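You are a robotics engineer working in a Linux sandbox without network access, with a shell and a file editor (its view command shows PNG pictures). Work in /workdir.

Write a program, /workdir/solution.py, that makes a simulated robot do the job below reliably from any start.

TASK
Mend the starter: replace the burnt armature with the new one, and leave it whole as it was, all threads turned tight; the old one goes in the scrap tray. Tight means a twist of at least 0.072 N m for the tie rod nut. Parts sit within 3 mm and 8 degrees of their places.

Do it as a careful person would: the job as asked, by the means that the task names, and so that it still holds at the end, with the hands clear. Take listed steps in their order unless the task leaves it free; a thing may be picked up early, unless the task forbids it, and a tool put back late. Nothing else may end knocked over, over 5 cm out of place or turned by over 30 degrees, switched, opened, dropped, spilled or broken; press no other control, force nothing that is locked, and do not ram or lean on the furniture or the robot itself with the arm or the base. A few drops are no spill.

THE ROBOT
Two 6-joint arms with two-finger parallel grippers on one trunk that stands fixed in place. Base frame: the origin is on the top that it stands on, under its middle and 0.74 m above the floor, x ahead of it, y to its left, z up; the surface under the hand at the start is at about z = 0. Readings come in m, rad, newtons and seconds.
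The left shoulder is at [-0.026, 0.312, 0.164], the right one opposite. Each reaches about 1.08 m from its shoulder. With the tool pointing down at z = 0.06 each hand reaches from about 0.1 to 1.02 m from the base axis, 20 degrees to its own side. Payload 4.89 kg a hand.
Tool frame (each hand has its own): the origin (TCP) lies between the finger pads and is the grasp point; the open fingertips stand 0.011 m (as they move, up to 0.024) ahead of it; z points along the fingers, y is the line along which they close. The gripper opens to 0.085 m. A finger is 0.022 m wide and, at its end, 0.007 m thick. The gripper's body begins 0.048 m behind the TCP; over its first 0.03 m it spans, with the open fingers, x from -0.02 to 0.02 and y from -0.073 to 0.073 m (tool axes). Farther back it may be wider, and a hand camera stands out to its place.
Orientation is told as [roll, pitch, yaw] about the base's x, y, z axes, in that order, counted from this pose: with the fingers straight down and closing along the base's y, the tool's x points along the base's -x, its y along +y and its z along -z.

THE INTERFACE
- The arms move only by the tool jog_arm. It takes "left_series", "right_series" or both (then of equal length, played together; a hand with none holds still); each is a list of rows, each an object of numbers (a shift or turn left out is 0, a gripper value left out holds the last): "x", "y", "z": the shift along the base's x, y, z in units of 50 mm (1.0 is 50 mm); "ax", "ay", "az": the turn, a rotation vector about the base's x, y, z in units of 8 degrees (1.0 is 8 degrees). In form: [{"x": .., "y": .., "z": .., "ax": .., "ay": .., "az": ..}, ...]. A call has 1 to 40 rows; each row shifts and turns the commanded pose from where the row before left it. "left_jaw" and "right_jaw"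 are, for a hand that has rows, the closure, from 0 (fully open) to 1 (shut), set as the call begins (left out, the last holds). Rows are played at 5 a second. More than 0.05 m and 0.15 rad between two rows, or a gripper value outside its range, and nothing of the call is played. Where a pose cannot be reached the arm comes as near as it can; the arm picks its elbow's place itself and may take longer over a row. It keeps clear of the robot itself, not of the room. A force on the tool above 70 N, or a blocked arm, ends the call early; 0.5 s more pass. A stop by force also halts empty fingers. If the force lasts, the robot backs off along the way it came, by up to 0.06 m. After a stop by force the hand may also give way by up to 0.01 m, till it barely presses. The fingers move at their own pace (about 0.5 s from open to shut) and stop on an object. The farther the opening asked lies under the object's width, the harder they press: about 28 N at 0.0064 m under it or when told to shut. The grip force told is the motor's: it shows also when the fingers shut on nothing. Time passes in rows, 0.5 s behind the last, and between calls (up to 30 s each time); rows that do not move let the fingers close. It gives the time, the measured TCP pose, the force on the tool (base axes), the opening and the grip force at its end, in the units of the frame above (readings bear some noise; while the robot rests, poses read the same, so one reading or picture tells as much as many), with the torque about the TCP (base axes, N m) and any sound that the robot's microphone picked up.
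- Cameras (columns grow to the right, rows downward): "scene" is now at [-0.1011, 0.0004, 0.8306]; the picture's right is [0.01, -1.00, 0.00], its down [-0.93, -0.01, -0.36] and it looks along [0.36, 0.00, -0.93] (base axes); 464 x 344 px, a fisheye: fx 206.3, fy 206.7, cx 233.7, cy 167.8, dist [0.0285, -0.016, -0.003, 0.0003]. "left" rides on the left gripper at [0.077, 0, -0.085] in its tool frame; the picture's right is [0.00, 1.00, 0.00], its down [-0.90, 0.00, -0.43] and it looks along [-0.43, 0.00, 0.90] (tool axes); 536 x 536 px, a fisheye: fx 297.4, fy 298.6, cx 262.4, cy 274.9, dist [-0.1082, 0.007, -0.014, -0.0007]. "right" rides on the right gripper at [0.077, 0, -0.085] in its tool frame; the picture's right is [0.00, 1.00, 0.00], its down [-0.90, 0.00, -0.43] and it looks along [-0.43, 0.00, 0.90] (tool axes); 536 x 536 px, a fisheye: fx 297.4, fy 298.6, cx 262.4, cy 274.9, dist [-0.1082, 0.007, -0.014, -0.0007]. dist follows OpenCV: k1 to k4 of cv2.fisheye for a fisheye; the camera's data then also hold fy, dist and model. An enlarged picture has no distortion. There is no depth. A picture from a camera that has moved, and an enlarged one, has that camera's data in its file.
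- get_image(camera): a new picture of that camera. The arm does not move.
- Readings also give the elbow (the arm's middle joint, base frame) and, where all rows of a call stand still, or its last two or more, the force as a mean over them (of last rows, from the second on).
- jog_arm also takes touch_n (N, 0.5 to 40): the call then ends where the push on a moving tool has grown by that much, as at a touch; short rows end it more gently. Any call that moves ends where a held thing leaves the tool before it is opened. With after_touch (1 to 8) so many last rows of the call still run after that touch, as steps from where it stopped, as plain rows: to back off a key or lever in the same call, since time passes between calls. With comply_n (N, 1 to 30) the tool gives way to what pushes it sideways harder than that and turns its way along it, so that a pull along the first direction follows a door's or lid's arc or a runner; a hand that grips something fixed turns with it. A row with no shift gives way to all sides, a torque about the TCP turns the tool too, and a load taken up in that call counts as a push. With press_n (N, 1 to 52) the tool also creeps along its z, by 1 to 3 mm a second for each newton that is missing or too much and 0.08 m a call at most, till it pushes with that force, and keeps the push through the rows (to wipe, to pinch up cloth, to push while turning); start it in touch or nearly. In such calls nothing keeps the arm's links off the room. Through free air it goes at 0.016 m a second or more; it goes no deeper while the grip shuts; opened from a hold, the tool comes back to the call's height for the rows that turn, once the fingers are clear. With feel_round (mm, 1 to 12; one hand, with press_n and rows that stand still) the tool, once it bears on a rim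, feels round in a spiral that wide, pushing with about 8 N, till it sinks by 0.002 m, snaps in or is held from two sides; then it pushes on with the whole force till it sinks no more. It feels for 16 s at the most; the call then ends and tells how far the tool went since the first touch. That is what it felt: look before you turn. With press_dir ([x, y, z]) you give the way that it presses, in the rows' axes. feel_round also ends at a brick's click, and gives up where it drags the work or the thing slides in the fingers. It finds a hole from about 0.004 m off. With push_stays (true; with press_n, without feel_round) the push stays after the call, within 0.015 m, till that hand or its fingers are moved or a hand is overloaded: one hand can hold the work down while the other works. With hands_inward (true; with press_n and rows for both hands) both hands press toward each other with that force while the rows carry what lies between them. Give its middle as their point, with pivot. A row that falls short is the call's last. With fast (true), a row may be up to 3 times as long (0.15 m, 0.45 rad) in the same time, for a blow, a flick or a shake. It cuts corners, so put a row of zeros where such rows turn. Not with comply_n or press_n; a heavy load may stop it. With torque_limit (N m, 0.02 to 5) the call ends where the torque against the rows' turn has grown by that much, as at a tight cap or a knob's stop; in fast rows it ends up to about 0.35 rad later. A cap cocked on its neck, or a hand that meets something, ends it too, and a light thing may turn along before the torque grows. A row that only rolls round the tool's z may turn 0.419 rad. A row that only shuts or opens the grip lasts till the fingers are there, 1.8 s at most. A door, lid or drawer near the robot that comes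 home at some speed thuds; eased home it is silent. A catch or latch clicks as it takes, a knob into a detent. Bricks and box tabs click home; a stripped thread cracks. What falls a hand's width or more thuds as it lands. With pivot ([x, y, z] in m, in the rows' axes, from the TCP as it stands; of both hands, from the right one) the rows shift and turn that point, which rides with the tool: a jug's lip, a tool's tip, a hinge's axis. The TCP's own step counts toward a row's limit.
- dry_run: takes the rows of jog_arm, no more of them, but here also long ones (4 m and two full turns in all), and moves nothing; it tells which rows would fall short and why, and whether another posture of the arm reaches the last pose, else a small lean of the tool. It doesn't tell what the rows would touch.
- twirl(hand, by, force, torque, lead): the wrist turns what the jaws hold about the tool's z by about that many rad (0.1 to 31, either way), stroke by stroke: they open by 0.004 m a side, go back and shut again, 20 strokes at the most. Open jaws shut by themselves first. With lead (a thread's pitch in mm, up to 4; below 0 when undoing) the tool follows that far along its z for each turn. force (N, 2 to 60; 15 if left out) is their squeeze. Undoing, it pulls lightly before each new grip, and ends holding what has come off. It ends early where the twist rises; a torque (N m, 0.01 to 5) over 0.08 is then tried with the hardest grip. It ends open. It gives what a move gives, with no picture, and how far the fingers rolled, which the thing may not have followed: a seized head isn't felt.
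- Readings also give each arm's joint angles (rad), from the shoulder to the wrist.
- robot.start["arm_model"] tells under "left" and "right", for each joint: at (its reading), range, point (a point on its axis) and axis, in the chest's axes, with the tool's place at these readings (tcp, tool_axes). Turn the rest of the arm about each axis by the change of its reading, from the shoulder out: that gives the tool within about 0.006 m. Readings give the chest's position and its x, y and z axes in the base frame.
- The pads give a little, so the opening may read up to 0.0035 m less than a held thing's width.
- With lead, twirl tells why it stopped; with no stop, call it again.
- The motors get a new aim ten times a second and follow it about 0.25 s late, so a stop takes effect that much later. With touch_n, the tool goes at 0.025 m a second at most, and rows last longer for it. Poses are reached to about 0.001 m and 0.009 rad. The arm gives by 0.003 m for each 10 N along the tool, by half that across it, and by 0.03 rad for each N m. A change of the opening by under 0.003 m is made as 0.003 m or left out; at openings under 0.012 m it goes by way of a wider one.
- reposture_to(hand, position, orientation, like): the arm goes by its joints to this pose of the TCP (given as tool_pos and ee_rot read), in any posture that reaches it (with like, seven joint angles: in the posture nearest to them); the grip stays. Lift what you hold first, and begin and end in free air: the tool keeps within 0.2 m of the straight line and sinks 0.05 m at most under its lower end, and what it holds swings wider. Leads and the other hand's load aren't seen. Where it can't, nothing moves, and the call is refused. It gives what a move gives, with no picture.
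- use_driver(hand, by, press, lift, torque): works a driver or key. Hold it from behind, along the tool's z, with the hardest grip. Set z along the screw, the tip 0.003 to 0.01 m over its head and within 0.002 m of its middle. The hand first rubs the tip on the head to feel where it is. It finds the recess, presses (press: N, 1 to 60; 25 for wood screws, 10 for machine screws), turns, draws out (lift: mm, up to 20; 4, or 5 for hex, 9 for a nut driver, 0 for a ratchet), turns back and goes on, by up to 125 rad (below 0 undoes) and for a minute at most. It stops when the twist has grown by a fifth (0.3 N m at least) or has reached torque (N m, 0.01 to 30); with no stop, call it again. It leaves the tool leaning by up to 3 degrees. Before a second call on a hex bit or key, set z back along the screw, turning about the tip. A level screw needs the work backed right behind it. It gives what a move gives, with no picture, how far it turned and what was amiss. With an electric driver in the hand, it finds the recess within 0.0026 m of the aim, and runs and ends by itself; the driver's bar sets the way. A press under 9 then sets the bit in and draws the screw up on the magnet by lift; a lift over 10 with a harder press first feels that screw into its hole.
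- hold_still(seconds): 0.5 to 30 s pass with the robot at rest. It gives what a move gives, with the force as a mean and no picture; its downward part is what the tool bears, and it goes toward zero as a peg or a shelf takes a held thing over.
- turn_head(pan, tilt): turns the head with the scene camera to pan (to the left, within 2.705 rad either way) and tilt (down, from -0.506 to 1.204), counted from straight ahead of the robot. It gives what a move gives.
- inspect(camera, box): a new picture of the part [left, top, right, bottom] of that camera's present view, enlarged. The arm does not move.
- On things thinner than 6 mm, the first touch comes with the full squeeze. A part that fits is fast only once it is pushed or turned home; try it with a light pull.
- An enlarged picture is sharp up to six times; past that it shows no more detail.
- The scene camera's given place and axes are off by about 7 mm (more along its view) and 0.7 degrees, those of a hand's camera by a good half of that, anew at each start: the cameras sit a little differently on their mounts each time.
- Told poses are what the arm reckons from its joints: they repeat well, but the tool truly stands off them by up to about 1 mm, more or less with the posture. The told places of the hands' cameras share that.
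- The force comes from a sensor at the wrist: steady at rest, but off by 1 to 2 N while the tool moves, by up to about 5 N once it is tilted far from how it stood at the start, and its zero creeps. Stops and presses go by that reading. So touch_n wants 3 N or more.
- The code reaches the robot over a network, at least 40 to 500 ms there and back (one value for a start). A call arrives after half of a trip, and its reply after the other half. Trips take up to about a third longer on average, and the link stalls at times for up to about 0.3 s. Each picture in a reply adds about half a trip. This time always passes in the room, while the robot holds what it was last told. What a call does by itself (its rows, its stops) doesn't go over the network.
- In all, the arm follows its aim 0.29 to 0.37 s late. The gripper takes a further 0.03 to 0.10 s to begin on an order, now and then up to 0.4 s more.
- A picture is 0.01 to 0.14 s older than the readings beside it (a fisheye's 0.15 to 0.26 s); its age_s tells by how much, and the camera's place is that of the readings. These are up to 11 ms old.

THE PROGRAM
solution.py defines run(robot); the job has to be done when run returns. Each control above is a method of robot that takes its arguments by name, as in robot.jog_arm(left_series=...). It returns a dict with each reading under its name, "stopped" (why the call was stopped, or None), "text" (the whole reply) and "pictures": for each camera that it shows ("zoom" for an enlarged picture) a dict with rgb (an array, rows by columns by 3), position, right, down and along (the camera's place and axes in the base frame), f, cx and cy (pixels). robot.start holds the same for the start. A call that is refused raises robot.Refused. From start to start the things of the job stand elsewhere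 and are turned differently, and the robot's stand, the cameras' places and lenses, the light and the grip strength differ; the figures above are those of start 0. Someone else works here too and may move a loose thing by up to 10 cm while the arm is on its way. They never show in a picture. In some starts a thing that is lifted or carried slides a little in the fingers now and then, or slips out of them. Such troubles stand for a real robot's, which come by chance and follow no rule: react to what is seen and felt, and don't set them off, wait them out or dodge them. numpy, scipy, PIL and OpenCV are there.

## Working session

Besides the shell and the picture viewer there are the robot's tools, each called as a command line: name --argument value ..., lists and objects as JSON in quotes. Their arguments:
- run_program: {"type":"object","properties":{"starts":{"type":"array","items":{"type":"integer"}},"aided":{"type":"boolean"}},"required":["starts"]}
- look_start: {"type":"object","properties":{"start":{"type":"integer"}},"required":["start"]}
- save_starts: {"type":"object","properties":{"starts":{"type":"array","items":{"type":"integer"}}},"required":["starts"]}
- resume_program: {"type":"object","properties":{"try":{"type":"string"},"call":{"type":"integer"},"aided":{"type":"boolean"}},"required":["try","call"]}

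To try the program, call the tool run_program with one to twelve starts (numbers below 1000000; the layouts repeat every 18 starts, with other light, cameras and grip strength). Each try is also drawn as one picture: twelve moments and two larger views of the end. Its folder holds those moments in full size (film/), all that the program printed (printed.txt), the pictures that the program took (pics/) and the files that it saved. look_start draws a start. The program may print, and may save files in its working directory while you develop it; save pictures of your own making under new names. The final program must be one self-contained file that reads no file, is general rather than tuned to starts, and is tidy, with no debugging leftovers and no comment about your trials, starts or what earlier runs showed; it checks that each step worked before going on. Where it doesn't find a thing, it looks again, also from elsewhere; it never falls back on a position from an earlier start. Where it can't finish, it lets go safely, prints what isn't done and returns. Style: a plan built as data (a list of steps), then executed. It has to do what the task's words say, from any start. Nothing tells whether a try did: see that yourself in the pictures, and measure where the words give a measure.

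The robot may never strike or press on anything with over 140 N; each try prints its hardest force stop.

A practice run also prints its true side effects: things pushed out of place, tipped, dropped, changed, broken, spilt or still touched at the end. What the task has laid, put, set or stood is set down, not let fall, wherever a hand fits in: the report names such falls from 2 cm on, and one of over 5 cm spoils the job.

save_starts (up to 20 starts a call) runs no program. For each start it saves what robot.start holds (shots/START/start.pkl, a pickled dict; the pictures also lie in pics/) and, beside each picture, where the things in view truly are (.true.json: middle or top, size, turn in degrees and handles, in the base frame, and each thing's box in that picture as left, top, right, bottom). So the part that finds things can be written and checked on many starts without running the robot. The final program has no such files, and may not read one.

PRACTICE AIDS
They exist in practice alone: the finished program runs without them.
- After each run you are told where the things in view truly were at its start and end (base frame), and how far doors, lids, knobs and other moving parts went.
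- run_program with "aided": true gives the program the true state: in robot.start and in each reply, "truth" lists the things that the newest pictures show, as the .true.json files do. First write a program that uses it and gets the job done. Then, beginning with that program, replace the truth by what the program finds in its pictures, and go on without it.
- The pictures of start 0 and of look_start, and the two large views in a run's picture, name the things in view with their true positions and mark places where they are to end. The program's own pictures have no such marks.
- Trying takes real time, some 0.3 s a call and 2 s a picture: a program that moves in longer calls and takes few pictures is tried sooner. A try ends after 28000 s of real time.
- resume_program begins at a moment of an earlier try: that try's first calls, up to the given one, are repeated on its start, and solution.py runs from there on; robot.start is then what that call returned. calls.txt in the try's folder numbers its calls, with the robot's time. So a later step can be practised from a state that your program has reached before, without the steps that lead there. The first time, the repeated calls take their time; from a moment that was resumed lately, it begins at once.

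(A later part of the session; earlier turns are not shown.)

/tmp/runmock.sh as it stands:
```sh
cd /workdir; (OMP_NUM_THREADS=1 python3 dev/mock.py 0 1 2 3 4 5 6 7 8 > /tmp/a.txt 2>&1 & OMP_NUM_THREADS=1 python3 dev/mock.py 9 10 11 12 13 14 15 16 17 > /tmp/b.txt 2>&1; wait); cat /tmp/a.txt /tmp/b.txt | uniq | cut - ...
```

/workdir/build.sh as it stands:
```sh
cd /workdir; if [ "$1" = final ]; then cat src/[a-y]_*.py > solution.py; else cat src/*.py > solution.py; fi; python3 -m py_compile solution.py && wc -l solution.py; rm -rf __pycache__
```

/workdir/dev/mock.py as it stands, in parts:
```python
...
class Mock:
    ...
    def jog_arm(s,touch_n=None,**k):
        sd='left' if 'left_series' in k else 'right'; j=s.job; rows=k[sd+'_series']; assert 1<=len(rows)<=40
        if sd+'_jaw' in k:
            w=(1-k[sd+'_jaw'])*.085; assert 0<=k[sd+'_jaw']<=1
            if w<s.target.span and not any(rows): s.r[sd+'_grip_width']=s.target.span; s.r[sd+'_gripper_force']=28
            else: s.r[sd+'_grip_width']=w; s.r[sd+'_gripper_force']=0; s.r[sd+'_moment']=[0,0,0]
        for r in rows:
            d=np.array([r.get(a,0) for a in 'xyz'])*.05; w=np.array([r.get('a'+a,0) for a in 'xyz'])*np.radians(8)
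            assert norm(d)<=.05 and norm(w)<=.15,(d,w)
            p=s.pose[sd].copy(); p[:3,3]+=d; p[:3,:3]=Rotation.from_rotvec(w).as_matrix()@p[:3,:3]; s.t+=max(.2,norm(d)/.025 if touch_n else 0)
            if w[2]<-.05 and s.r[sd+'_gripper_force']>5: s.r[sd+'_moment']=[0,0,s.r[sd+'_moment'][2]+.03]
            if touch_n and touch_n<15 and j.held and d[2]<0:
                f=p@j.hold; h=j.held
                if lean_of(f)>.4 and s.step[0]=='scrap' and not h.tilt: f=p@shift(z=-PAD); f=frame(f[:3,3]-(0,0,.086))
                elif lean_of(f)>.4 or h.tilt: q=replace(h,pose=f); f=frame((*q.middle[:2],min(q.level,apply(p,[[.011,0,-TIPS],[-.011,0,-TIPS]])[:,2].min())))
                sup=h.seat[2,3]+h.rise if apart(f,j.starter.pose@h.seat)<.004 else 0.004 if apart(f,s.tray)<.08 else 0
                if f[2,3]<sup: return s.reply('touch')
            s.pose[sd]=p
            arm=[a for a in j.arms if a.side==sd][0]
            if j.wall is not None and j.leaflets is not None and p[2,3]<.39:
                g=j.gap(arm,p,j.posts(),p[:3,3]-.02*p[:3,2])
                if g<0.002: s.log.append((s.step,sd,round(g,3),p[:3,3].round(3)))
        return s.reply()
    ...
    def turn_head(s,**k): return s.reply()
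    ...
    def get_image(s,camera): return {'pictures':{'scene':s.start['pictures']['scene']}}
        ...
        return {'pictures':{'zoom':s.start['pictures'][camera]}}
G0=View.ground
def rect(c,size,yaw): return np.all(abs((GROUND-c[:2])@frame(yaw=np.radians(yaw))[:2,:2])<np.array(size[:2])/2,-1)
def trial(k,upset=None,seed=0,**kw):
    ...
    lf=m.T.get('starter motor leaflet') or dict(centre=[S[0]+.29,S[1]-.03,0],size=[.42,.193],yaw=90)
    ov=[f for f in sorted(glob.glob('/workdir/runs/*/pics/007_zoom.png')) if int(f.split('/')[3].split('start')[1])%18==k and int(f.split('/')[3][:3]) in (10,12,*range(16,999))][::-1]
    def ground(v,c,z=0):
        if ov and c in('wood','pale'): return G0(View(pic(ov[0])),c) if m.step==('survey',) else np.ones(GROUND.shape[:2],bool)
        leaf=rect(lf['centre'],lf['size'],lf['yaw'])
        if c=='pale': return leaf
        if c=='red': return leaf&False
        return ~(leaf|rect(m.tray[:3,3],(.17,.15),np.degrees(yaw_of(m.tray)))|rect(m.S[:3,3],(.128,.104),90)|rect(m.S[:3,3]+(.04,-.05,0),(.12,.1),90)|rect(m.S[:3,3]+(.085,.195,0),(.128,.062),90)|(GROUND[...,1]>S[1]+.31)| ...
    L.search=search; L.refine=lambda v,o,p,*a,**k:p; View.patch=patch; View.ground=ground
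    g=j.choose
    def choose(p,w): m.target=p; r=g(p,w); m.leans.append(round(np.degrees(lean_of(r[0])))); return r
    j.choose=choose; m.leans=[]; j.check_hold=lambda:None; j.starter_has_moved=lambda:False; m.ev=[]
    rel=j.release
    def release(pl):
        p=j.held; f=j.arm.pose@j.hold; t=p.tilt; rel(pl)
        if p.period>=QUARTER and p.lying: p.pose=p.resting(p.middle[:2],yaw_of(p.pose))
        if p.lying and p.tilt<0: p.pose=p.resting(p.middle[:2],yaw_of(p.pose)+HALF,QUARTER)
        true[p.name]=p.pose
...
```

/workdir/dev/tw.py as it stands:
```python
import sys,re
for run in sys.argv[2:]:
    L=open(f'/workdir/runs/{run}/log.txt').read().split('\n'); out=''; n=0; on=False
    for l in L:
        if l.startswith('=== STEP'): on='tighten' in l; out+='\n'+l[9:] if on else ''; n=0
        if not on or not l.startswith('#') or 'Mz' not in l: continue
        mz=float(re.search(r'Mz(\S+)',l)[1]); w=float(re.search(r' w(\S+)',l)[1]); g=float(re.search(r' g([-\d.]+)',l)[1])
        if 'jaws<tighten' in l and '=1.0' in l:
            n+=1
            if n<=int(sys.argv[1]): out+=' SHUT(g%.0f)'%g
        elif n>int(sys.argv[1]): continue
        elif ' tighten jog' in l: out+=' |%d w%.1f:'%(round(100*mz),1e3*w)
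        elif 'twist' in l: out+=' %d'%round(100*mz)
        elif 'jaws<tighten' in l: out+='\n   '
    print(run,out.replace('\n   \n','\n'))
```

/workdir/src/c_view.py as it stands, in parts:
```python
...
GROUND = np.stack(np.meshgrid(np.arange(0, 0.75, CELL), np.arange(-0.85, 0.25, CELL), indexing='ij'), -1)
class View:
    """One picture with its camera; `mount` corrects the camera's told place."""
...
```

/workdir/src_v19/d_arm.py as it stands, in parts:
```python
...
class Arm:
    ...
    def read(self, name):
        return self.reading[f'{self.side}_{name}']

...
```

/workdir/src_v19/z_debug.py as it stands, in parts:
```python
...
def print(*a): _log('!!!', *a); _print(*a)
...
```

```bash
cd /workdir; python3 - <<'E'
s=open('dev/mock.py').read()
s=s.replace("h.seat[2,3]+h.rise if","h.seat[2,3]+.0065*h.threaded if")
s=s.replace("View.patch=patch; View.ground=ground","View.patch=patch; View.ground=ground\n    View.shows=lambda v,c,pts: SH0(v,c,pts) if pts.shape[:2]==GROUND.shape[:2] else np.full(pts.shape[:2],c=='wood')")
s=s.replace("G0=View.ground","G0=View.ground; SH0=View.shows")
open('dev/mock.py','w').write(s)
E
bash build.sh; time bash /tmp/runmock.sh
```

```text
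1563 solution.py
0 OK left real sim 1492 cpu 25 lean 10 tray room 20.0 lean 30-0 [(-0.02, 0.11), (-0.05, 0.13), (-0.13, 0.12), (0.01, 0.17)]  
1 OK left real sim 1487 cpu 24 lean 0 tray room 20.0 lean 30-0 [(-0.03, 0.11), (-0.05, 0.14), (-0.12, 0.13), (-0.04, 0.2)]  
2 OK left real sim 1486 cpu 23 lean 0 tray room 20.0 lean 30-0 [(-0.03, 0.11), (-0.07, 0.13), (-0.01, 0.18), (-0.1, 0.07)]  
3 OK left real sim 1479 cpu 23 lean 0 tray room 20.0 lean 30-0 [(0.08, 0.09), (-0.1, 0.03), (-0.17, 0.05), (-0.21, 0.14)]  
4 OK left real sim 1607 cpu 21 lean 0 tray room 17.7 lean 42-24 [(-0.05, 0.1), (-0.08, 0.14), (-0.08, 0.21), (-0.17, 0.17)]  
5 OK right real sim 1533 cpu 22 lean 0 tray room 20.0 lean 30-0 [(-0.03, 0.11), (-0.05, 0.15), (-0.05, 0.22), (-0.14, 0.16)] ['starter motor leaflet'] 
6 OK left real sim 1495 cpu 24 lean 0 tray room 20.0 lean 30-0 [(0.06, 0.08), (-0.1, -0.01), (-0.18, -0.0), (-0.02, 0.25)]  
7 OK left real sim 1484 cpu 22 lean 0 tray room 20.0 lean 30-0 [(-0.02, 0.11), (-0.05, 0.13), (-0.05, 0.2), (-0.14, 0.14)]  
8 OK left real sim 1560 cpu 22 lean 35 tray room 20.0 lean 30-0 [(-0.1, 0.02), (-0.14, 0.05), (-0.16, 0.12), (0.11, 0.07)]  {('fit', 'new armature'): ('left', np.float64(-0.014), array([ 0.35, -0.14,  0.06]))}
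9 OK left real sim 1486 cpu 24 lean 20 tray room 20.0 lean 30-0 [(-0.05, 0.11), (-0.02, 0.13), (-0.02, 0.2), (-0.11, 0.12)] ['scrap tray'] 
10 OK left real sim 1637 cpu 22 lean 0 tray room 20.0 lean 42-24 [(0.03, 0.26), (-0.02, 0.26), (-0.09, 0.23), (-0.12, 0.14)]  
11 OK left real sim 1633 cpu 21 lean 0 tray room 11.5 lean 42-24 [(-0.0, 0.11), (0.03, 0.14), (0.14, 0.06), (-0.08, 0.1)]  
12 OK left real sim 1483 cpu 22 lean 10 tray room 20.0 lean 30-0 [(0.01, 0.11), (-0.02, 0.14), (-0.02, 0.21), (0.13, 0.05)]  
13 OK left real sim 1500 cpu 24 lean 0 tray room 20.0 lean 30-0 [(-0.1, 0.02), (-0.13, 0.06), (-0.14, 0.13), (-0.1, 0.23)]  
14 OK left real sim 1502 cpu 24 lean 0 tray room 20.0 lean 30-0 [(0.02, 0.11), (-0.01, 0.14), (-0.08, 0.17), (-0.02, 0.25)]  
15 OK left real sim 1599 cpu 22 lean 10 tray room 20.0 lean 30-12 [(-0.03, 0.11), (-0.03, 0.16), (-0.1, 0.15), (-0.02, 0.22)]  
16 OK right real sim 1558 cpu 24 lean 0 tray room 20.0 lean 30-0 [(-0.03, 0.27), (-0.06, 0.25), (-0.15, 0.25), (0.18, 0.27)] ['starter motor leaflet'] 
17 OK left real sim 1469 cpu 22 lean 10 tray room 20.0 lean 30-0 [(-0.06, 0.11), (-0.03, 0.13), (-0.03, 0.2), (-0.11, 0.06)]  
real	3m27.185s
user	6m49.450s
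sys	0m0.624s
```

```bash
cd /workdir; cp -r src src_v20; cat > solution.py <<'E'
def run(robot):
    robot.turn_head(pan=0.6, tilt=1.1)
    r = robot.get_image(camera='scene')
    t = r['truth']
    for x in (t if isinstance(t, list) else t['things']):
        if 'shaft' in x['name']:
            print(x['name'], x['centre'], x['yaw'], x['tilt'])
E
```

```text
(no output)
```

run_program --starts '[9]' --aided true

```text
start 9: the program ran to its end; ended at 2 s after 2 calls; force stops 0; side effects: none; picture: runs/023_start9/film.png
truly, at the start (base frame, m): new armature middle [0.423, -0.25, 0.054], turned -19.0 degrees; brush plate middle [0.305, -0.285, 0.099], turned -90.0 degrees; end cover middle [0.305, -0.285, 0.118], turned -90.0 degrees; tie rod nut middle [0.305, -0.246, 0.134], turned -90.0 degrees; tie rod nut middle [0.305, -0.324, 0.134], turned -90.0 degrees; scrap top [0.279, -0.461, 0.004], turned -94.0 degrees; starter motor leaflet middle [0.584, -0.228, 0.133], turned -89.0 degrees; thrust collar middle [0.41, 0.065, 0.022], turned -90.0 degrees; armature stand middle [0.39, -0.09, 0.015], turned -90.0 degrees; black gear middle [0.327, 0.085, 0.019], turned -90.0 degrees; thrust collar middle [0.41, 0.127, 0.022], turned -90.0 degrees; starter case middle [0.305, -0.285, 0.071], turned -90.0 degrees; shaft nut middle [0.23, 0.095, 0.018], turned -90.0 degrees; bronze bush middle [0.405, 0.188, 0.02], turned -90.0 degrees; small splined gear middle [0.32, 0.18, 0.019], turned -90.0 degrees; seal sleeve middle [0.23, 0.175, 0.017], turned -90.0 degrees
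truly, at the end (base frame, m): new armature middle [0.423, -0.25, 0.054], turned -19.0 degrees; brush plate middle [0.305, -0.285, 0.099], turned -90.0 degrees; end cover middle [0.305, -0.285, 0.118], turned -90.0 degrees; tie rod nut middle [0.305, -0.246, 0.134], turned -90.0 degrees; tie rod nut middle [0.305, -0.324, 0.134], turned -90.0 degrees; scrap top [0.279, -0.461, 0.004], turned -94.0 degrees; starter motor leaflet middle [0.584, -0.228, 0.133], turned -89.0 degrees; thrust collar middle [0.41, 0.065, 0.022], turned -90.0 degrees; armature stand middle [0.39, -0.09, 0.015], turned -90.0 degrees; black gear middle [0.327, 0.085, 0.019], turned -90.0 degrees; thrust collar middle [0.41, 0.127, 0.022], turned -90.0 degrees; starter case middle [0.305, -0.285, 0.071], turned -90.0 degrees; shaft nut middle [0.23, 0.095, 0.018], turned -90.0 degrees; bronze bush middle [0.405, 0.188, 0.02], turned -90.0 degrees; small splined gear middle [0.32, 0.18, 0.019], turned -90.0 degrees; seal sleeve middle [0.23, 0.175, 0.017], turned -90.0 degrees
shaft nut [0.23, 0.095, 0.018] -90.0 0
```

```bash
cd /workdir; cat > solution.py <<'E'
def run(robot):
    p = robot.start['left_tool_pos']
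    d = [(0.3 - p[0]) / 0.05 / 20, (0.3 - p[1]) / 0.05 / 20, (0.35 - p[2]) / 0.05 / 20]
    robot.jog_arm(left_series=[dict(x=d[0], y=d[1], z=d[2])] * 20)
    for camera in 'left', 'scene':
        t = robot.get_image(camera=camera)['truth']
        for x in (t if isinstance(t, list) else t['things']):
            if 'shaft' in x['name']:
                print(camera, x['name'], x['centre'], x['yaw'], x['tilt'])
E
```

```text
(no output)
```

run_program --starts '[9]' --aided true

```text
start 9: the program ran to its end; ended at 6 s after 3 calls; force stops 0; side effects: none; picture: runs/024_start9/film.png
truly, at the start (base frame, m): new armature middle [0.423, -0.25, 0.054], turned -19.0 degrees; brush plate middle [0.305, -0.285, 0.099], turned -90.0 degrees; end cover middle [0.305, -0.285, 0.118], turned -90.0 degrees; tie rod nut middle [0.305, -0.246, 0.134], turned -90.0 degrees; tie rod nut middle [0.305, -0.324, 0.134], turned -90.0 degrees; scrap top [0.279, -0.461, 0.004], turned -94.0 degrees; starter motor leaflet middle [0.584, -0.228, 0.133], turned -89.0 degrees; thrust collar middle [0.41, 0.065, 0.022], turned -90.0 degrees; armature stand middle [0.39, -0.09, 0.015], turned -90.0 degrees; black gear middle [0.327, 0.085, 0.019], turned -90.0 degrees; thrust collar middle [0.41, 0.127, 0.022], turned -90.0 degrees; starter case middle [0.305, -0.285, 0.071], turned -90.0 degrees; shaft nut middle [0.23, 0.095, 0.018], turned -90.0 degrees; bronze bush middle [0.405, 0.188, 0.02], turned -90.0 degrees; small splined gear middle [0.32, 0.18, 0.019], turned -90.0 degrees; seal sleeve middle [0.23, 0.175, 0.017], turned -90.0 degrees
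truly, at the end (base frame, m): new armature middle [0.423, -0.25, 0.054], turned -19.0 degrees; brush plate middle [0.305, -0.285, 0.099], turned -90.0 degrees; end cover middle [0.305, -0.285, 0.118], turned -90.0 degrees; tie rod nut middle [0.305, -0.246, 0.134], turned -90.0 degrees; tie rod nut middle [0.305, -0.324, 0.134], turned -90.0 degrees; scrap top [0.279, -0.461, 0.004], turned -94.0 degrees; starter motor leaflet middle [0.584, -0.228, 0.133], turned -89.0 degrees; gearbox mainshaft middle [0.316, 0.297, 0.104], turned -94.0 degrees; double sliding gear middle [0.32, 0.42, 0.029], turned -90.0 degrees; small splined gear middle [0.32, 0.18, 0.019], turned -90.0 degrees; seal sleeve middle [0.23, 0.175, 0.017], turned -90.0 degrees; bronze bush middle [0.405, 0.188, 0.02], turned -90.0 degrees; starter case middle [0.305, -0.285, 0.071], turned -90.0 degrees; thrust collar middle [0.41, 0.127, 0.022], turned -90.0 degrees; black gear middle [0.327, 0.085, 0.019], turned -90.0 degrees; large golden gear middle [0.327, 0.515, 0.019], turned -90.0 degrees
left gearbox mainshaft [0.316, 0.297, 0.104] -94.0 0
scene gearbox mainshaft [0.316, 0.297, 0.104] -94.0 0
```

```bash
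cd /workdir; bash build.sh
```

```text
1563 solution.py
```

run_program --starts '[37,38,39,42,43,46,48,49,50,51]'

```text
start 37: the program ran to its end; ended at 1578 s after 725 calls; force stops 0; side effects: none; picture: runs/025_start37/film.png
truly, at the start (base frame, m): new armature middle [0.468, -0.044, 0.054], turned -158.0 degrees; brush plate middle [0.305, -0.285, 0.099], turned -90.0 degrees; end cover middle [0.305, -0.285, 0.118], turned -90.0 degrees; tie rod nut middle [0.305, -0.246, 0.134], turned -90.0 degrees; tie rod nut middle [0.305, -0.324, 0.134], turned -90.0 degrees; scrap top [0.367, -0.467, 0.004], turned -98.0 degrees; starter motor leaflet middle [0.585, -0.309, 0.133], turned -89.0 degrees; starter case middle [0.305, -0.285, 0.071], turned -90.0 degrees; armature stand middle [0.39, -0.09, 0.015], turned -90.0 degrees; scrap tray middle [0.367, -0.467, 0.02], turned -98.0 degrees; thrust collar middle [0.41, 0.065, 0.022], turned -90.0 degrees; black gear middle [0.327, 0.085, 0.019], turned -90.0 degrees; thrust collar middle [0.41, 0.127, 0.022], turned -90.0 degrees; shaft nut middle [0.23, 0.095, 0.018], turned -90.0 degrees; bronze bush middle [0.405, 0.188, 0.02], turned -90.0 degrees; small splined gear middle [0.32, 0.18, 0.019], turned -90.0 degrees
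truly, at the end (base frame, m): new armature middle [0.305, -0.285, 0.067], turned 157.0 degrees; brush plate middle [0.305, -0.284, 0.099], turned -90.0 degrees; end cover middle [0.305, -0.284, 0.118], turned -91.0 degrees; tie rod nut middle [0.305, -0.245, 0.134], turned -137.0 degrees; tie rod nut middle [0.305, -0.323, 0.134], turned 178.0 degrees; burnt armature middle [0.37, -0.455, 0.024], turned -7.0 degrees; scrap top [0.367, -0.468, 0.004], turned -98.0 degrees; small splined gear middle [0.32, 0.18, 0.019], turned -90.0 degrees; thrust collar middle [0.41, 0.127, 0.022], turned -90.0 degrees; bronze bush middle [0.405, 0.188, 0.02], turned -90.0 degrees; black gear middle [0.327, 0.085, 0.019], turned -90.0 degrees; gearbox mainshaft middle [0.316, 0.297, 0.104], turned -94.0 degrees; thrust collar middle [0.41, 0.065, 0.022], turned -90.0 degrees; seal sleeve middle [0.23, 0.175, 0.017], turned -90.0 degrees; shaft nut middle [0.23, 0.095, 0.018], turned -90.0 degrees; mainshaft leaflet middle [0.609, 0.3, 0.133], turned -90.0 degrees
fit: the jaws missed the brush plate
run_down: the first nut has left the jaws
The starter is mended and the burnt armature is in the scrap tray.

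start 38: the program ran to its end; ended at 1626 s after 708 calls; force stops 0; side effects: none; picture: runs/025_start38/film.png
truly, at the start (base frame, m): new armature middle [0.477, -0.193, 0.054], turned 134.0 degrees; brush plate middle [0.355, -0.235, 0.099], turned -90.0 degrees; end cover middle [0.355, -0.235, 0.118], turned -90.0 degrees; tie rod nut middle [0.355, -0.196, 0.134], turned -90.0 degrees; tie rod nut middle [0.355, -0.274, 0.134], turned -90.0 degrees; scrap top [0.412, -0.407, 0.004], turned -84.0 degrees; armature stand middle [0.44, -0.04, 0.015], turned -90.0 degrees; starter case middle [0.355, -0.235, 0.071], turned -90.0 degrees; scrap tray middle [0.412, -0.407, 0.02], turned -84.0 degrees; thrust collar middle [0.46, 0.115, 0.022], turned -90.0 degrees; black gear middle [0.377, 0.135, 0.019], turned -90.0 degrees; starter motor leaflet middle [0.63, -0.181, 0.133], turned -92.0 degrees; shaft nut middle [0.28, 0.145, 0.018], turned -90.0 degrees; thrust collar middle [0.46, 0.177, 0.022], turned -90.0 degrees; small splined gear middle [0.37, 0.23, 0.019], turned -90.0 degrees; bronze bush middle [0.455, 0.238, 0.02], turned -90.0 degrees
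truly, at the end (base frame, m): new armature middle [0.355, -0.235, 0.067], turned 88.0 degrees; brush plate middle [0.355, -0.235, 0.099], turned -90.0 degrees; end cover middle [0.355, -0.234, 0.118], turned -91.0 degrees; tie rod nut middle [0.355, -0.196, 0.134], turned 142.0 degrees; tie rod nut middle [0.355, -0.274, 0.134], turned -91.0 degrees; burnt armature middle [0.416, -0.395, 0.024], turned -7.0 degrees; scrap top [0.412, -0.407, 0.004], turned -84.0 degrees; black gear middle [0.377, 0.135, 0.019], turned -90.0 degrees; shaft nut middle [0.28, 0.145, 0.018], turned -90.0 degrees; small splined gear middle [0.37, 0.23, 0.019], turned -90.0 degrees; thrust collar middle [0.46, 0.177, 0.022], turned -90.0 degrees; thrust collar middle [0.46, 0.115, 0.022], turned -90.0 degrees; seal sleeve middle [0.28, 0.225, 0.017], turned -90.0 degrees; bronze bush middle [0.455, 0.238, 0.02], turned -90.0 degrees; gearbox mainshaft middle [0.365, 0.35, 0.104], turned -90.0 degrees; armature stand middle [0.44, -0.04, 0.015], turned -90.0 degrees
The starter is mended and the burnt armature is in the scrap tray.

start 39: the program ran to its end; ended at 1623 s after 757 calls; force stops 0; side effects: none; picture: runs/025_start39/film.png
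truly, at the start (base frame, m): new armature middle [0.246, -0.083, 0.054], turned -14.0 degrees; brush plate middle [0.305, -0.235, 0.099], turned -90.0 degrees; end cover middle [0.305, -0.235, 0.118], turned -90.0 degrees; tie rod nut middle [0.305, -0.196, 0.134], turned -90.0 degrees; tie rod nut middle [0.305, -0.274, 0.134], turned -90.0 degrees; scrap top [0.371, -0.419, 0.004], turned -99.0 degrees; starter motor leaflet middle [0.586, -0.26, 0.133], turned -87.0 degrees; starter case middle [0.305, -0.235, 0.071], turned -90.0 degrees; scrap tray middle [0.371, -0.419, 0.02], turned -99.0 degrees; armature stand middle [0.39, -0.04, 0.015], turned -90.0 degrees; thrust collar middle [0.41, 0.115, 0.022], turned -90.0 degrees; black gear middle [0.327, 0.135, 0.019], turned -90.0 degrees; thrust collar middle [0.41, 0.177, 0.022], turned -90.0 degrees; shaft nut middle [0.23, 0.145, 0.018], turned -90.0 degrees; bronze bush middle [0.405, 0.238, 0.02], turned -90.0 degrees; small splined gear middle [0.32, 0.23, 0.019], turned -90.0 degrees
truly, at the end (base frame, m): new armature middle [0.304, -0.235, 0.067], turned -59.0 degrees; brush plate middle [0.303, -0.234, 0.099], turned 1.0 degrees; end cover middle [0.304, -0.234, 0.118], turned 90.0 degrees; tie rod nut middle [0.304, -0.195, 0.134], turned 150.0 degrees; tie rod nut middle [0.304, -0.273, 0.134], turned 2.0 degrees; burnt armature middle [0.373, -0.404, 0.024], turned -8.0 degrees; scrap top [0.371, -0.42, 0.004], turned -99.0 degrees; black gear middle [0.327, 0.135, 0.019], turned -90.0 degrees; thrust collar middle [0.41, 0.177, 0.022], turned -90.0 degrees; thrust collar middle [0.41, 0.115, 0.022], turned -90.0 degrees; small splined gear middle [0.32, 0.23, 0.019], turned -90.0 degrees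; bronze bush middle [0.405, 0.238, 0.02], turned -90.0 degrees; shaft nut middle [0.23, 0.145, 0.018], turned -90.0 degrees; seal sleeve middle [0.23, 0.225, 0.017], turned -90.0 degrees; gearbox mainshaft middle [0.315, 0.35, 0.104], turned -90.0 degrees; armature stand middle [0.39, -0.04, 0.015], turned -90.0 degrees
remove: the end cover has left the jaws
fit: the brush plate is no longer there
The starter is mended and the burnt armature is in the scrap tray.

start 42: the program ran to its end; ended at 1526 s after 671 calls; force stops 0; side effects: none; picture: runs/025_start42/film.png
truly, at the start (base frame, m): new armature middle [0.276, -0.114, 0.054], turned 113.0 degrees; brush plate middle [0.355, -0.235, 0.099], turned -90.0 degrees; end cover middle [0.355, -0.235, 0.118], turned -90.0 degrees; tie rod nut middle [0.355, -0.196, 0.134], turned -90.0 degrees; tie rod nut middle [0.355, -0.274, 0.134], turned -90.0 degrees; scrap top [0.381, -0.407, 0.004], turned -94.0 degrees; scrap tray middle [0.381, -0.407, 0.02], turned -94.0 degrees; starter case middle [0.355, -0.235, 0.071], turned -90.0 degrees; armature stand middle [0.44, -0.04, 0.015], turned -90.0 degrees; starter motor leaflet middle [0.641, -0.157, 0.133], turned -85.0 degrees; thrust collar middle [0.46, 0.115, 0.022], turned -90.0 degrees; black gear middle [0.377, 0.135, 0.019], turned -90.0 degrees; shaft nut middle [0.28, 0.145, 0.018], turned -90.0 degrees; thrust collar middle [0.46, 0.177, 0.022], turned -90.0 degrees
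truly, at the end (base frame, m): new armature middle [0.354, -0.235, 0.067], turned 68.0 degrees; end cover middle [0.354, -0.234, 0.118], turned -91.0 degrees; tie rod nut middle [0.355, -0.196, 0.134], turned -22.0 degrees; tie rod nut middle [0.354, -0.274, 0.134], turned -63.0 degrees; burnt armature middle [0.384, -0.397, 0.024], turned -17.0 degrees; scrap top [0.379, -0.409, 0.004], turned -94.0 degrees; black gear middle [0.377, 0.135, 0.019], turned -90.0 degrees; shaft nut middle [0.28, 0.145, 0.018], turned -90.0 degrees; small splined gear middle [0.37, 0.23, 0.019], turned -90.0 degrees; thrust collar middle [0.46, 0.177, 0.022], turned -90.0 degrees; thrust collar middle [0.46, 0.115, 0.022], turned -90.0 degrees; seal sleeve middle [0.28, 0.225, 0.017], turned -90.0 degrees; bronze bush middle [0.455, 0.238, 0.02], turned -90.0 degrees; gearbox mainshaft middle [0.365, 0.35, 0.104], turned -90.0 degrees; armature stand middle [0.44, -0.04, 0.015], turned -90.0 degrees
The starter is mended and the burnt armature is in the scrap tray.

start 43: the program ran to its end; ended at 1719 s after 835 calls; force stops 0; side effects: none; picture: runs/025_start43/film.png
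truly, at the start (base frame, m): new armature middle [0.141, -0.236, 0.054], turned 138.0 degrees; brush plate middle [0.255, -0.235, 0.099], turned -90.0 degrees; end cover middle [0.255, -0.235, 0.118], turned -90.0 degrees; tie rod nut middle [0.255, -0.196, 0.134], turned -90.0 degrees; tie rod nut middle [0.255, -0.274, 0.134], turned -90.0 degrees; scrap top [0.281, -0.397, 0.004], turned -91.0 degrees; starter motor leaflet middle [0.532, -0.254, 0.133], turned -88.0 degrees; armature stand middle [0.34, -0.04, 0.015], turned -90.0 degrees; thrust collar middle [0.36, 0.115, 0.022], turned -90.0 degrees; starter case middle [0.255, -0.235, 0.071], turned -90.0 degrees; black gear middle [0.277, 0.135, 0.019], turned -90.0 degrees; thrust collar middle [0.36, 0.177, 0.022], turned -90.0 degrees; scrap tray middle [0.281, -0.397, 0.02], turned -91.0 degrees; shaft nut middle [0.18, 0.145, 0.018], turned -90.0 degrees; bronze bush middle [0.355, 0.238, 0.02], turned -90.0 degrees; small splined gear middle [0.27, 0.23, 0.019], turned -90.0 degrees
truly, at the end (base frame, m): new armature middle [0.256, -0.234, 0.067], turned 93.0 degrees; brush plate middle [0.255, -0.234, 0.099], turned -90.0 degrees; end cover middle [0.255, -0.234, 0.118], turned -91.0 degrees; tie rod nut middle [0.255, -0.195, 0.134], turned 157.0 degrees; tie rod nut middle [0.255, -0.273, 0.134], turned -110.0 degrees; burnt armature middle [0.284, -0.383, 0.023], turned -174.0 degrees; scrap top [0.281, -0.398, 0.004], turned -91.0 degrees; thrust collar middle [0.36, 0.177, 0.022], turned -90.0 degrees; thrust collar middle [0.36, 0.115, 0.022], turned -90.0 degrees; black gear middle [0.277, 0.135, 0.019], turned -90.0 degrees; bronze bush middle [0.355, 0.238, 0.02], turned -90.0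 degrees; small splined gear middle [0.27, 0.23, 0.019], turned -90.0 degrees; shaft nut middle [0.18, 0.145, 0.018], turned -90.0 degrees; gearbox mainshaft middle [0.265, 0.35, 0.104], turned -90.0 degrees; seal sleeve middle [0.18, 0.225, 0.017], turned -90.0 degrees; mainshaft leaflet middle [0.559, 0.35, 0.133], turned -90.0 degrees
fit: the end cover does not go home
The starter is mended and the burnt armature is in the scrap tray.

start 46: the program ran to its end; ended at 2004 s after 872 calls; force stops 0; side effects: none; picture: runs/025_start46/film.png
truly, at the start (base frame, m): new armature middle [0.278, -0.266, 0.054], turned 175.0 degrees; brush plate middle [0.255, -0.385, 0.099], turned -90.0 degrees; end cover middle [0.255, -0.385, 0.118], turned -90.0 degrees; tie rod nut middle [0.255, -0.346, 0.134], turned -90.0 degrees; tie rod nut middle [0.255, -0.424, 0.134], turned -90.0 degrees; scrap top [0.307, -0.565, 0.004], turned -101.0 degrees; starter case middle [0.255, -0.385, 0.071], turned -90.0 degrees; thrust collar middle [0.36, -0.035, 0.022], turned -90.0 degrees; thrust collar middle [0.36, 0.027, 0.022], turned -90.0 degrees; starter motor leaflet middle [0.554, -0.338, 0.133], turned -95.0 degrees; scrap tray middle [0.307, -0.565, 0.02], turned -101.0 degrees; bronze bush middle [0.355, 0.088, 0.02], turned -90.0 degrees; mainshaft leaflet middle [0.559, 0.2, 0.133], turned -90.0 degrees; black gear middle [0.277, -0.015, 0.019], turned -90.0 degrees; armature stand middle [0.34, -0.19, 0.015], turned -90.0 degrees; small splined gear middle [0.27, 0.08, 0.019], turned -90.0 degrees
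truly, at the end (base frame, m): new armature middle [0.255, -0.384, 0.067], turned 174.0 degrees; brush plate middle [0.255, -0.384, 0.099], turned -91.0 degrees; end cover middle [0.255, -0.383, 0.118], turned -91.0 degrees; tie rod nut middle [0.255, -0.345, 0.134], turned -84.0 degrees; tie rod nut middle [0.254, -0.423, 0.134], turned 171.0 degrees; burnt armature middle [0.306, -0.549, 0.023], turned 147.0 degrees; scrap top [0.306, -0.567, 0.004], turned -101.0 degrees; gearbox mainshaft middle [0.265, 0.2, 0.104], turned -90.0 degrees; mainshaft leaflet middle [0.559, 0.2, 0.133], turned -90.0 degrees; bronze bush middle [0.355, 0.088, 0.02], turned -90.0 degrees; small splined gear middle [0.27, 0.08, 0.019], turned -90.0 degrees; thrust collar middle [0.36, 0.027, 0.022], turned -90.0 degrees; double sliding gear middle [0.27, 0.32, 0.029], turned -90.0 degrees; thrust collar middle [0.36, -0.035, 0.022], turned -90.0 degrees; black gear middle [0.277, -0.015, 0.019], turned -90.0 degrees; seal sleeve middle [0.18, 0.075, 0.017], turned -90.0 degrees
fit: the left arm was stopped: stopped in row 7 (left hand): the held thing left the tool; the commanded pose is now the measured one
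fit: the brush plate has left the jaws
fit: the left arm was stopped: stopped in row 5 (left hand): the held thing left the tool; the commanded pose is now the measured one
fit: the brush plate has left the jaws
run_down: the left arm fell short
The starter is mended and the burnt armature is in the scrap tray.

start 48: the program ran to its end; ended at 1590 s after 671 calls; force stops 0; side effects: none; picture: runs/025_start48/film.png
truly, at the start (base frame, m): new armature middle [0.125, -0.169, 0.054], turned -120.0 degrees; brush plate middle [0.255, -0.235, 0.099], turned -90.0 degrees; end cover middle [0.255, -0.235, 0.118], turned -90.0 degrees; tie rod nut middle [0.255, -0.196, 0.134], turned -90.0 degrees; tie rod nut middle [0.255, -0.274, 0.134], turned -90.0 degrees; scrap top [0.267, -0.402, 0.004], turned -88.0 degrees; starter motor leaflet middle [0.537, -0.103, 0.133], turned -90.0 degrees; armature stand middle [0.34, -0.04, 0.015], turned -90.0 degrees; scrap tray middle [0.267, -0.402, 0.02], turned -88.0 degrees; starter case middle [0.255, -0.235, 0.071], turned -90.0 degrees; thrust collar middle [0.36, 0.115, 0.022], turned -90.0 degrees; thrust collar middle [0.36, 0.177, 0.022], turned -90.0 degrees; black gear middle [0.277, 0.135, 0.019], turned -90.0 degrees; bronze bush middle [0.355, 0.238, 0.02], turned -90.0 degrees; small splined gear middle [0.27, 0.23, 0.019], turned -90.0 degrees; shaft nut middle [0.18, 0.145, 0.018], turned -90.0 degrees
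truly, at the end (base frame, m): new armature middle [0.254, -0.234, 0.067], turned -121.0 degrees; brush plate middle [0.254, -0.234, 0.099], turned -91.0 degrees; end cover middle [0.254, -0.234, 0.118], turned -91.0 degrees; tie rod nut middle [0.254, -0.195, 0.134], turned -140.0 degrees; tie rod nut middle [0.254, -0.273, 0.134], turned 169.0 degrees; burnt armature middle [0.273, -0.391, 0.024], turned -27.0 degrees; scrap top [0.265, -0.404, 0.004], turned -88.0 degrees; thrust collar middle [0.36, 0.177, 0.022], turned -90.0 degrees; thrust collar middle [0.36, 0.115, 0.022], turned -90.0 degrees; black gear middle [0.277, 0.135, 0.019], turned -90.0 degrees; bronze bush middle [0.355, 0.238, 0.02], turned -90.0 degrees; small splined gear middle [0.27, 0.23, 0.019], turned -90.0 degrees; shaft nut middle [0.18, 0.145, 0.018], turned -90.0 degrees; gearbox mainshaft middle [0.265, 0.35, 0.104], turned -90.0 degrees; seal sleeve middle [0.18, 0.225, 0.017], turned -90.0 degrees; mainshaft leaflet middle [0.559, 0.35, 0.133], turned -90.0 degrees
The starter is mended and the burnt armature is in the scrap tray.

start 49: the program ran to its end; ended at 1509 s after 634 calls; force stops 0; side effects: none; picture: runs/025_start49/film.png
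truly, at the start (base frame, m): new armature middle [0.352, -0.102, 0.054], turned -136.0 degrees; brush plate middle [0.355, -0.235, 0.099], turned -90.0 degrees; end cover middle [0.355, -0.235, 0.118], turned -90.0 degrees; tie rod nut middle [0.355, -0.196, 0.134], turned -90.0 degrees; tie rod nut middle [0.355, -0.274, 0.134], turned -90.0 degrees; scrap top [0.434, -0.422, 0.004], turned -83.0 degrees; armature stand middle [0.44, -0.04, 0.015], turned -90.0 degrees; starter motor leaflet middle [0.623, -0.275, 0.133], turned -90.0 degrees; starter case middle [0.355, -0.235, 0.071], turned -90.0 degrees; thrust collar middle [0.46, 0.115, 0.022], turned -90.0 degrees; scrap tray middle [0.434, -0.422, 0.02], turned -83.0 degrees; black gear middle [0.377, 0.135, 0.019], turned -90.0 degrees; thrust collar middle [0.46, 0.177, 0.022], turned -90.0 degrees; shaft nut middle [0.28, 0.145, 0.018], turned -90.0 degrees
truly, at the end (base frame, m): new armature middle [0.355, -0.234, 0.067], turned 179.0 degrees; brush plate middle [0.355, -0.235, 0.099], turned -90.0 degrees; end cover middle [0.355, -0.234, 0.118], turned -91.0 degrees; tie rod nut middle [0.355, -0.196, 0.134], turned 85.0 degrees; tie rod nut middle [0.355, -0.274, 0.134], turned -107.0 degrees; burnt armature middle [0.424, -0.409, 0.023], turned 179.0 degrees; scrap top [0.434, -0.423, 0.004], turned -83.0 degrees; black gear middle [0.377, 0.135, 0.019], turned -90.0 degrees; shaft nut middle [0.28, 0.145, 0.018], turned -90.0 degrees; small splined gear middle [0.37, 0.23, 0.019], turned -90.0 degrees; thrust collar middle [0.46, 0.177, 0.022], turned -90.0 degrees; thrust collar middle [0.46, 0.115, 0.022], turned -90.0 degrees; seal sleeve middle [0.28, 0.225, 0.017], turned -90.0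 degrees; bronze bush middle [0.455, 0.238, 0.02], turned -90.0 degrees; gearbox mainshaft middle [0.365, 0.35, 0.104], turned -90.0 degrees; armature stand middle [0.44, -0.04, 0.015], turned -90.0 degrees
remove: the left arm was stopped: stopped in row 22 (left hand): the held thing left the tool; the commanded pose is now the measured one
The starter is mended and the burnt armature is in the scrap tray.

start 50: the program ran to its end; ended at 1959 s after 784 calls; force stops 0; side effects: none; picture: runs/025_start50/film.png
truly, at the start (base frame, m): new armature middle [0.257, -0.211, 0.054], turned 112.0 degrees; brush plate middle [0.355, -0.235, 0.099], turned -90.0 degrees; end cover middle [0.355, -0.235, 0.118], turned -90.0 degrees; tie rod nut middle [0.355, -0.196, 0.134], turned -90.0 degrees; tie rod nut middle [0.355, -0.274, 0.134], turned -90.0 degrees; scrap top [0.399, -0.404, 0.004], turned -80.0 degrees; starter motor leaflet middle [0.616, -0.217, 0.133], turned -91.0 degrees; starter case middle [0.355, -0.235, 0.071], turned -90.0 degrees; scrap tray middle [0.399, -0.404, 0.02], turned -80.0 degrees; armature stand middle [0.44, -0.04, 0.015], turned -90.0 degrees; thrust collar middle [0.46, 0.115, 0.022], turned -90.0 degrees; thrust collar middle [0.46, 0.177, 0.022], turned -90.0 degrees; black gear middle [0.377, 0.135, 0.019], turned -90.0 degrees; bronze bush middle [0.455, 0.238, 0.02], turned -90.0 degrees; small splined gear middle [0.37, 0.23, 0.019], turned -90.0 degrees
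truly, at the end (base frame, m): new armature middle [0.354, -0.235, 0.067], turned 67.0 degrees; brush plate middle [0.355, -0.235, 0.099], turned -88.0 degrees; end cover middle [0.354, -0.234, 0.118], turned -91.0 degrees; tie rod nut middle [0.355, -0.196, 0.134], turned 27.0 degrees; tie rod nut middle [0.354, -0.274, 0.134], turned -120.0 degrees; burnt armature middle [0.397, -0.39, 0.023], turned 154.0 degrees; scrap top [0.399, -0.404, 0.004], turned -80.0 degrees; black gear middle [0.377, 0.135, 0.019], turned -90.0 degrees; shaft nut middle [0.28, 0.145, 0.018], turned -90.0 degrees; small splined gear middle [0.37, 0.23, 0.019], turned -90.0 degrees; thrust collar middle [0.46, 0.177, 0.022], turned -90.0 degrees; thrust collar middle [0.46, 0.115, 0.022], turned -90.0 degrees; seal sleeve middle [0.28, 0.225, 0.017], turned -90.0 degrees; bronze bush middle [0.455, 0.238, 0.02], turned -90.0 degrees; gearbox mainshaft middle [0.365, 0.35, 0.104], turned -90.0 degrees; armature stand middle [0.44, -0.04, 0.015], turned -90.0 degrees
The starter is mended and the burnt armature is in the scrap tray.

start 51: the program ran to its end; ended at 1819 s after 834 calls; force stops 0; side effects: none; picture: runs/025_start51/film.png
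truly, at the start (base frame, m): new armature middle [0.395, -0.418, 0.054], turned 117.0 degrees; brush plate middle [0.255, -0.385, 0.099], turned -90.0 degrees; end cover middle [0.255, -0.385, 0.118], turned -90.0 degrees; tie rod nut middle [0.255, -0.346, 0.134], turned -90.0 degrees; tie rod nut middle [0.255, -0.424, 0.134], turned -90.0 degrees; scrap top [0.305, -0.555, 0.004], turned -84.0 degrees; starter motor leaflet middle [0.547, -0.397, 0.133], turned -92.0 degrees; thrust collar middle [0.36, -0.035, 0.022], turned -90.0 degrees; thrust collar middle [0.36, 0.027, 0.022], turned -90.0 degrees; mainshaft leaflet middle [0.559, 0.2, 0.133], turned -90.0 degrees; scrap tray middle [0.305, -0.555, 0.02], turned -84.0 degrees; bronze bush middle [0.355, 0.088, 0.02], turned -90.0 degrees; black gear middle [0.277, -0.015, 0.019], turned -90.0 degrees; armature stand middle [0.34, -0.19, 0.015], turned -90.0 degrees; small splined gear middle [0.27, 0.08, 0.019], turned -90.0 degrees
truly, at the end (base frame, m): new armature middle [0.255, -0.384, 0.067], turned 72.0 degrees; brush plate middle [0.255, -0.385, 0.099], turned -91.0 degrees; end cover middle [0.255, -0.384, 0.118], turned -91.0 degrees; tie rod nut middle [0.255, -0.345, 0.134], turned 161.0 degrees; tie rod nut middle [0.255, -0.423, 0.134], turned -151.0 degrees; burnt armature middle [0.312, -0.542, 0.023], turned 180.0 degrees; scrap top [0.305, -0.556, 0.004], turned -84.0 degrees; gearbox mainshaft middle [0.265, 0.2, 0.104], turned -90.0 degrees; mainshaft leaflet middle [0.559, 0.2, 0.133], turned -90.0 degrees; bronze bush middle [0.355, 0.088, 0.02], turned -90.0 degrees; small splined gear middle [0.27, 0.08, 0.019], turned -90.0 degrees; thrust collar middle [0.36, 0.027,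 0.022], turned -90.0 degrees; double sliding gear middle [0.27, 0.32, 0.029], turned -90.0 degrees; thrust collar middle [0.36, -0.035, 0.022], turned -90.0 degrees; black gear middle [0.277, -0.015, 0.019], turned -90.0 degrees; seal sleeve middle [0.18, 0.075, 0.017], turned -90.0 degrees
remove: the jaws missed the second nut
The starter is mended and the burnt armature is in the scrap tray.
```

```bash
cd /workdir; cp -r src src_v20b; python3 dev/tw.py 3 $(cd runs; ls -d 025_*) | cut -c1-200; python3 dev/brief.py 025_start39 'fit.*brush' | cut -c1-200 | head -70
```

```text
025_start37 
tighten ['first nut'] 2 3 3 3 SHUT(g40) |39 w12.8: 28 23 16 19
tighten ['second nut'] 1 1 1 2 SHUT(g40) |16 w12.0: 9 6 5 6 |20 w12.0: 9 7 7 6 |22 w12.0: 10 9 5 7 |19 w12.0: 11 7 10 7 |28 w12.4: 14 10 11 13 |33 w12.4: 19 14 15 13
   
025_start38 
tighten ['first nut'] 1 1 0 1 SHUT(g24) |24 w12.5: 16 15 16 15
tighten ['second nut'] 0 -1 0 0 SHUT(g24) |5 w12.0: 2 -1 0 0 |3 w12.0: 1 2 4 4 |5 w12.0: 2 0 0 2 |2 w12.0: 1 8 1 6 |7 w12.0: 7 2 2 -1 |8 w12.0: 6 1 3 3 |2 w12.0: 1 2 2 4 |11 w12.0: 4 6 4 5 |12 w12.0: 
    2 1 1 1 SHUT(g24) |17 w12.0: 9 9 8 8 |24 w12.5: 17 16 17 16
   
025_start39 
tighten ['first nut'] 4 3 3 3 SHUT(g31) |31 w12.5: 22 17 15 19
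tighten ['second nut'] 4 4 4 4 SHUT(g31) |13 w12.1: 7 6 7 5 |14 w12.1: 8 7 7 7 |16 w12.1: 11 7 6 6 |15 w12.1: 8 6 7 7 |19 w12.1: 12 8 8 8 |23 w12.5: 12 10 12 8 |21 w12.5: 11 7 10 8 |22 w12.5: 14 11 13
   
025_start42 
tighten ['first nut'] -4 -2 -3 -2 SHUT(g41) |33 w12.9: 17 14 11 11
tighten ['second nut'] -2 -2 -1 -1 SHUT(g41) |7 w11.9: 2 0 1 0 |10 w11.9: 3 1 2 1 |14 w11.9: 3 1 2 2 |15 w11.9: 7 4 4 4 |14 w11.9: 12 5 2 3 |20 w11.9: 15 8 5 4 |24 w12.3: 13 6 6 4 |27 w12.3: 12 10 9 1
   
025_start43 
tighten ['first nut'] 2 1 1 1 SHUT(g26) |21 w12.5: 16 15 14 12
tighten ['second nut'] 1 1 1 0 SHUT(g25) |15 w12.5: 8 8 7 6 |17 w12.5: 9 8 9 8 |15 w12.5: 10 10 9 8 |20 w12.5: 11 11 10 10 |19 w12.8: 9 9 8 9
   
025_start46 
tighten ['first nut'] 3 3 3 3 SHUT(g34) |34 w12.4: 22 20 18 17
tighten ['second nut'] 2 2 2 2 SHUT(g34) |16 w12.0: 8 7 9 9 |18 w12.0: 11 7 8 7 |16 w12.0: 10 9 8 7 |20 w12.0: 9 7 7 10 |22 w12.4: 14 12 11 13 |29 w12.4: 18 12 14 14
   
025_start48 
tighten ['first nut'] 0 0 0 0 SHUT(g38) |27 w12.4: 18 13 14 17
tighten ['second nut'] 2 2 2 2 SHUT(g39) |12 w12.0: 6 6 5 5 |13 w12.0: 7 5 4 6 |17 w12.0: 9 8 7 7 |17 w12.0: 8 8 9 7 |19 w12.4: 12 8 11 9 |19 w12.4: 15 14 15 15
   
025_start49 
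tighten ['first nut'] 0 0 -1 0 SHUT(g40) |33 w13.0: 23 13 19 15
tighten ['second nut'] 0 1 1 0 SHUT(g40) |13 w11.9: 5 4 4 3 |15 w11.9: 6 6 5 5 |17 w11.9: 7 5 6 5 |16 w11.9: 7 6 6 5 |17 w11.9: 8 7 6 7 |22 w11.9: 10 10 10 6 |26 w12.2: 14 14 12 10
   
025_start50 
tighten ['first nut'] -5 -4 -4 -5 SHUT(g42) |34 w12.5: 14 18 12 14
tighten ['second nut'] -4 -4 -4 -4 SHUT(g42) |4 w12.0: -2 -3 -3 -4 |-1 w12.0: -2 -2 -1 -3 |2 w12.0: -1 -1 -1 -2 |9 w12.0: 0 -1 -2 -2 |13 w12.0: 1 1 1 1 |11 w12.0: 1 0 -1 0 |14 w12.0: 2 2 0 1 |16 w12.0
    -6 -5 -6 -5 SHUT(g42) |21 w12.5: 6 4 7 6 |29 w12.5: 12 7 12 9
   
025_start51 
tighten ['first nut'] 1 1 2 2 SHUT(g36) |26 w12.8: 20 21 19 19
tighten ['second nut'] 2 1 1 2 SHUT(g36) |9 w12.1: 2 4 3 3 |11 w12.1: 6 5 5 5 |7 w12.1: 3 2 1 5 |8 w12.1: 6 3 5 4 |10 w12.1: 5 8 6 7 |8 w12.1: 6 8 5 6 |10 w12.1: 6 7 6 8 |13 w12.1: 7 4 7 5 |4 w12.1: 9
    1 2 1 2 SHUT(g37) |16 w12.4: 11 10 9 8 |14 w12.4: 10 6 7 2 |9 w12.4: 11 7 7 1 |15 w12.1: 6 10 1 5 |9 w12.1: 4 6 6 7 |19 w12.1: 9 8 3 7 |8 w12.4: 5 5 8 5 |21 w12.4: 4 8 9 9 |14 w12.4: 12 9 8 9 |23 
    0 0 0 0 SHUT(g37) |21 w12.4: 12 10 12 10 |29 w12.4: 24 25 21 21
   
025_start39 
fit [brush plate] e334(95 -117 0 y108 l0) e342(95 -117 0 y108 l0) !brush plate is no longer there
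   e359(119 -173 6 y108 l0) e367(119 -173 6 y108 l0) e372(119 -173 0 y108 l0) G(l0 w56.9) REL(z120 l0)
```

```bash
cd /workdir; awk '/=== STEP remove \[.brush/,/=== STEP scrap/' runs/025_start39/log.txt | grep -v "search\|DRY" | grep "refine\|grasp\|release" | cut -c1-170; echo; awk '/=== STEP fit \[.brush/,/=== STEP fit \[.end/' runs/025_start39/log.txt | grep -v "search" | grep "refine\|grasp\|release\|!!!\|DRY" | cut -c1-170
```

```text
   refine starter [303.6 -234.9 0.0 y89.9 l0.0]  
#233 t628 jaws<grasp<take<set_aside jog_arm series=3,ft_jaw=0.406 [304.3 -234.8 117.7 y-90.3 l0.2] F[0.3, -0.4, 0.1] Mz0.02 w0.0558 g17.7
#234 t632 grasp<take<set_aside jog_arm series=17,ouch_n=6.0 [303.3 -235.1 182.8 y-90.3 l0.2] F[0.4, -0.1, -0.6] Mz0.02 w0.0558 g18.2
   refine held brush plate [96.7 -117.2 163.2 y-73.2 l1.6] slip [-0.7 -0.3 0.2 y-1.1 l1.9] 
#241 t652 jaws<release<put_down<set_aside jog_arm series=3,ft_jaw=0.179 [95.9 -117.8 24.8 y-71.6 l0.3] F[0.0, -0.1, 0.3] Mz0.04 w0.0698 g0.1
#242 t655 release<put_down<set_aside jog_arm series=16 [95.7 -117.5 181.4 y-71.6 l0.3] F[0.1, -0.2, 0.0] Mz0.01 w0.0698 g0.0
   refine brush plate [95.0 -117.6 0.0 y108.3 l0.0]  

   refine brush plate [95.1 -117.4 0.0 y108.4 l0.0]  
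   refine starter [303.7 -234.2 0.0 y89.9 l0.0]  
   refine brush plate [95.2 -117.3 0.0 y108.3 l0.0]  
!!! fit: the brush plate is no longer there
   refine brush plate [118.9 -173.0 6.0 y108.2 l0.0]  
   refine starter [303.5 -234.4 0.0 y90.0 l0.0]  
   refine brush plate [118.9 -173.2 6.0 y108.2 l0.0]  
   refine brush plate [118.9 -173.1 0.0 y108.2 l0.0]  
#378 t878 jaws<grasp<take<fit jog_arm series=3,ft_jaw=0.406 [125.1 -171.8 25.3 y18.3 l0.2] F[-0.2, -0.4, 0.3] Mz0.03 w0.0569 g19.0
#379 t887 grasp<take<fit jog_arm series=40,ouch_n=6.0 [125.2 -171.3 180.8 y18.3 l0.2] F[0.1, 0.1, -0.4] Mz0.01 w0.0569 g17.6
   refine held brush plate [301.9 -228.7 164.3 y89.4 l1.6] slip [-0.3 0.8 0.5 y-0.5 l1.5] 
#393 t908 jaws<release<insert<fit jog_arm series=3,ft_jaw=0.166 [303.0 -228.2 120.2 y90.4 l0.5] F[0.3, 0.0, 0.3] Mz0.04 w0.0714 g0.1
#394 t910 release<insert<fit jog_arm series=7 [303.3 -227.3 181.2 y90.4 l0.5] F[0.0, -0.5, -0.6] Mz0.02 w0.0714 g0.0
   refine starter [303.6 -234.9 0.0 y90.0 l0.0]  
```

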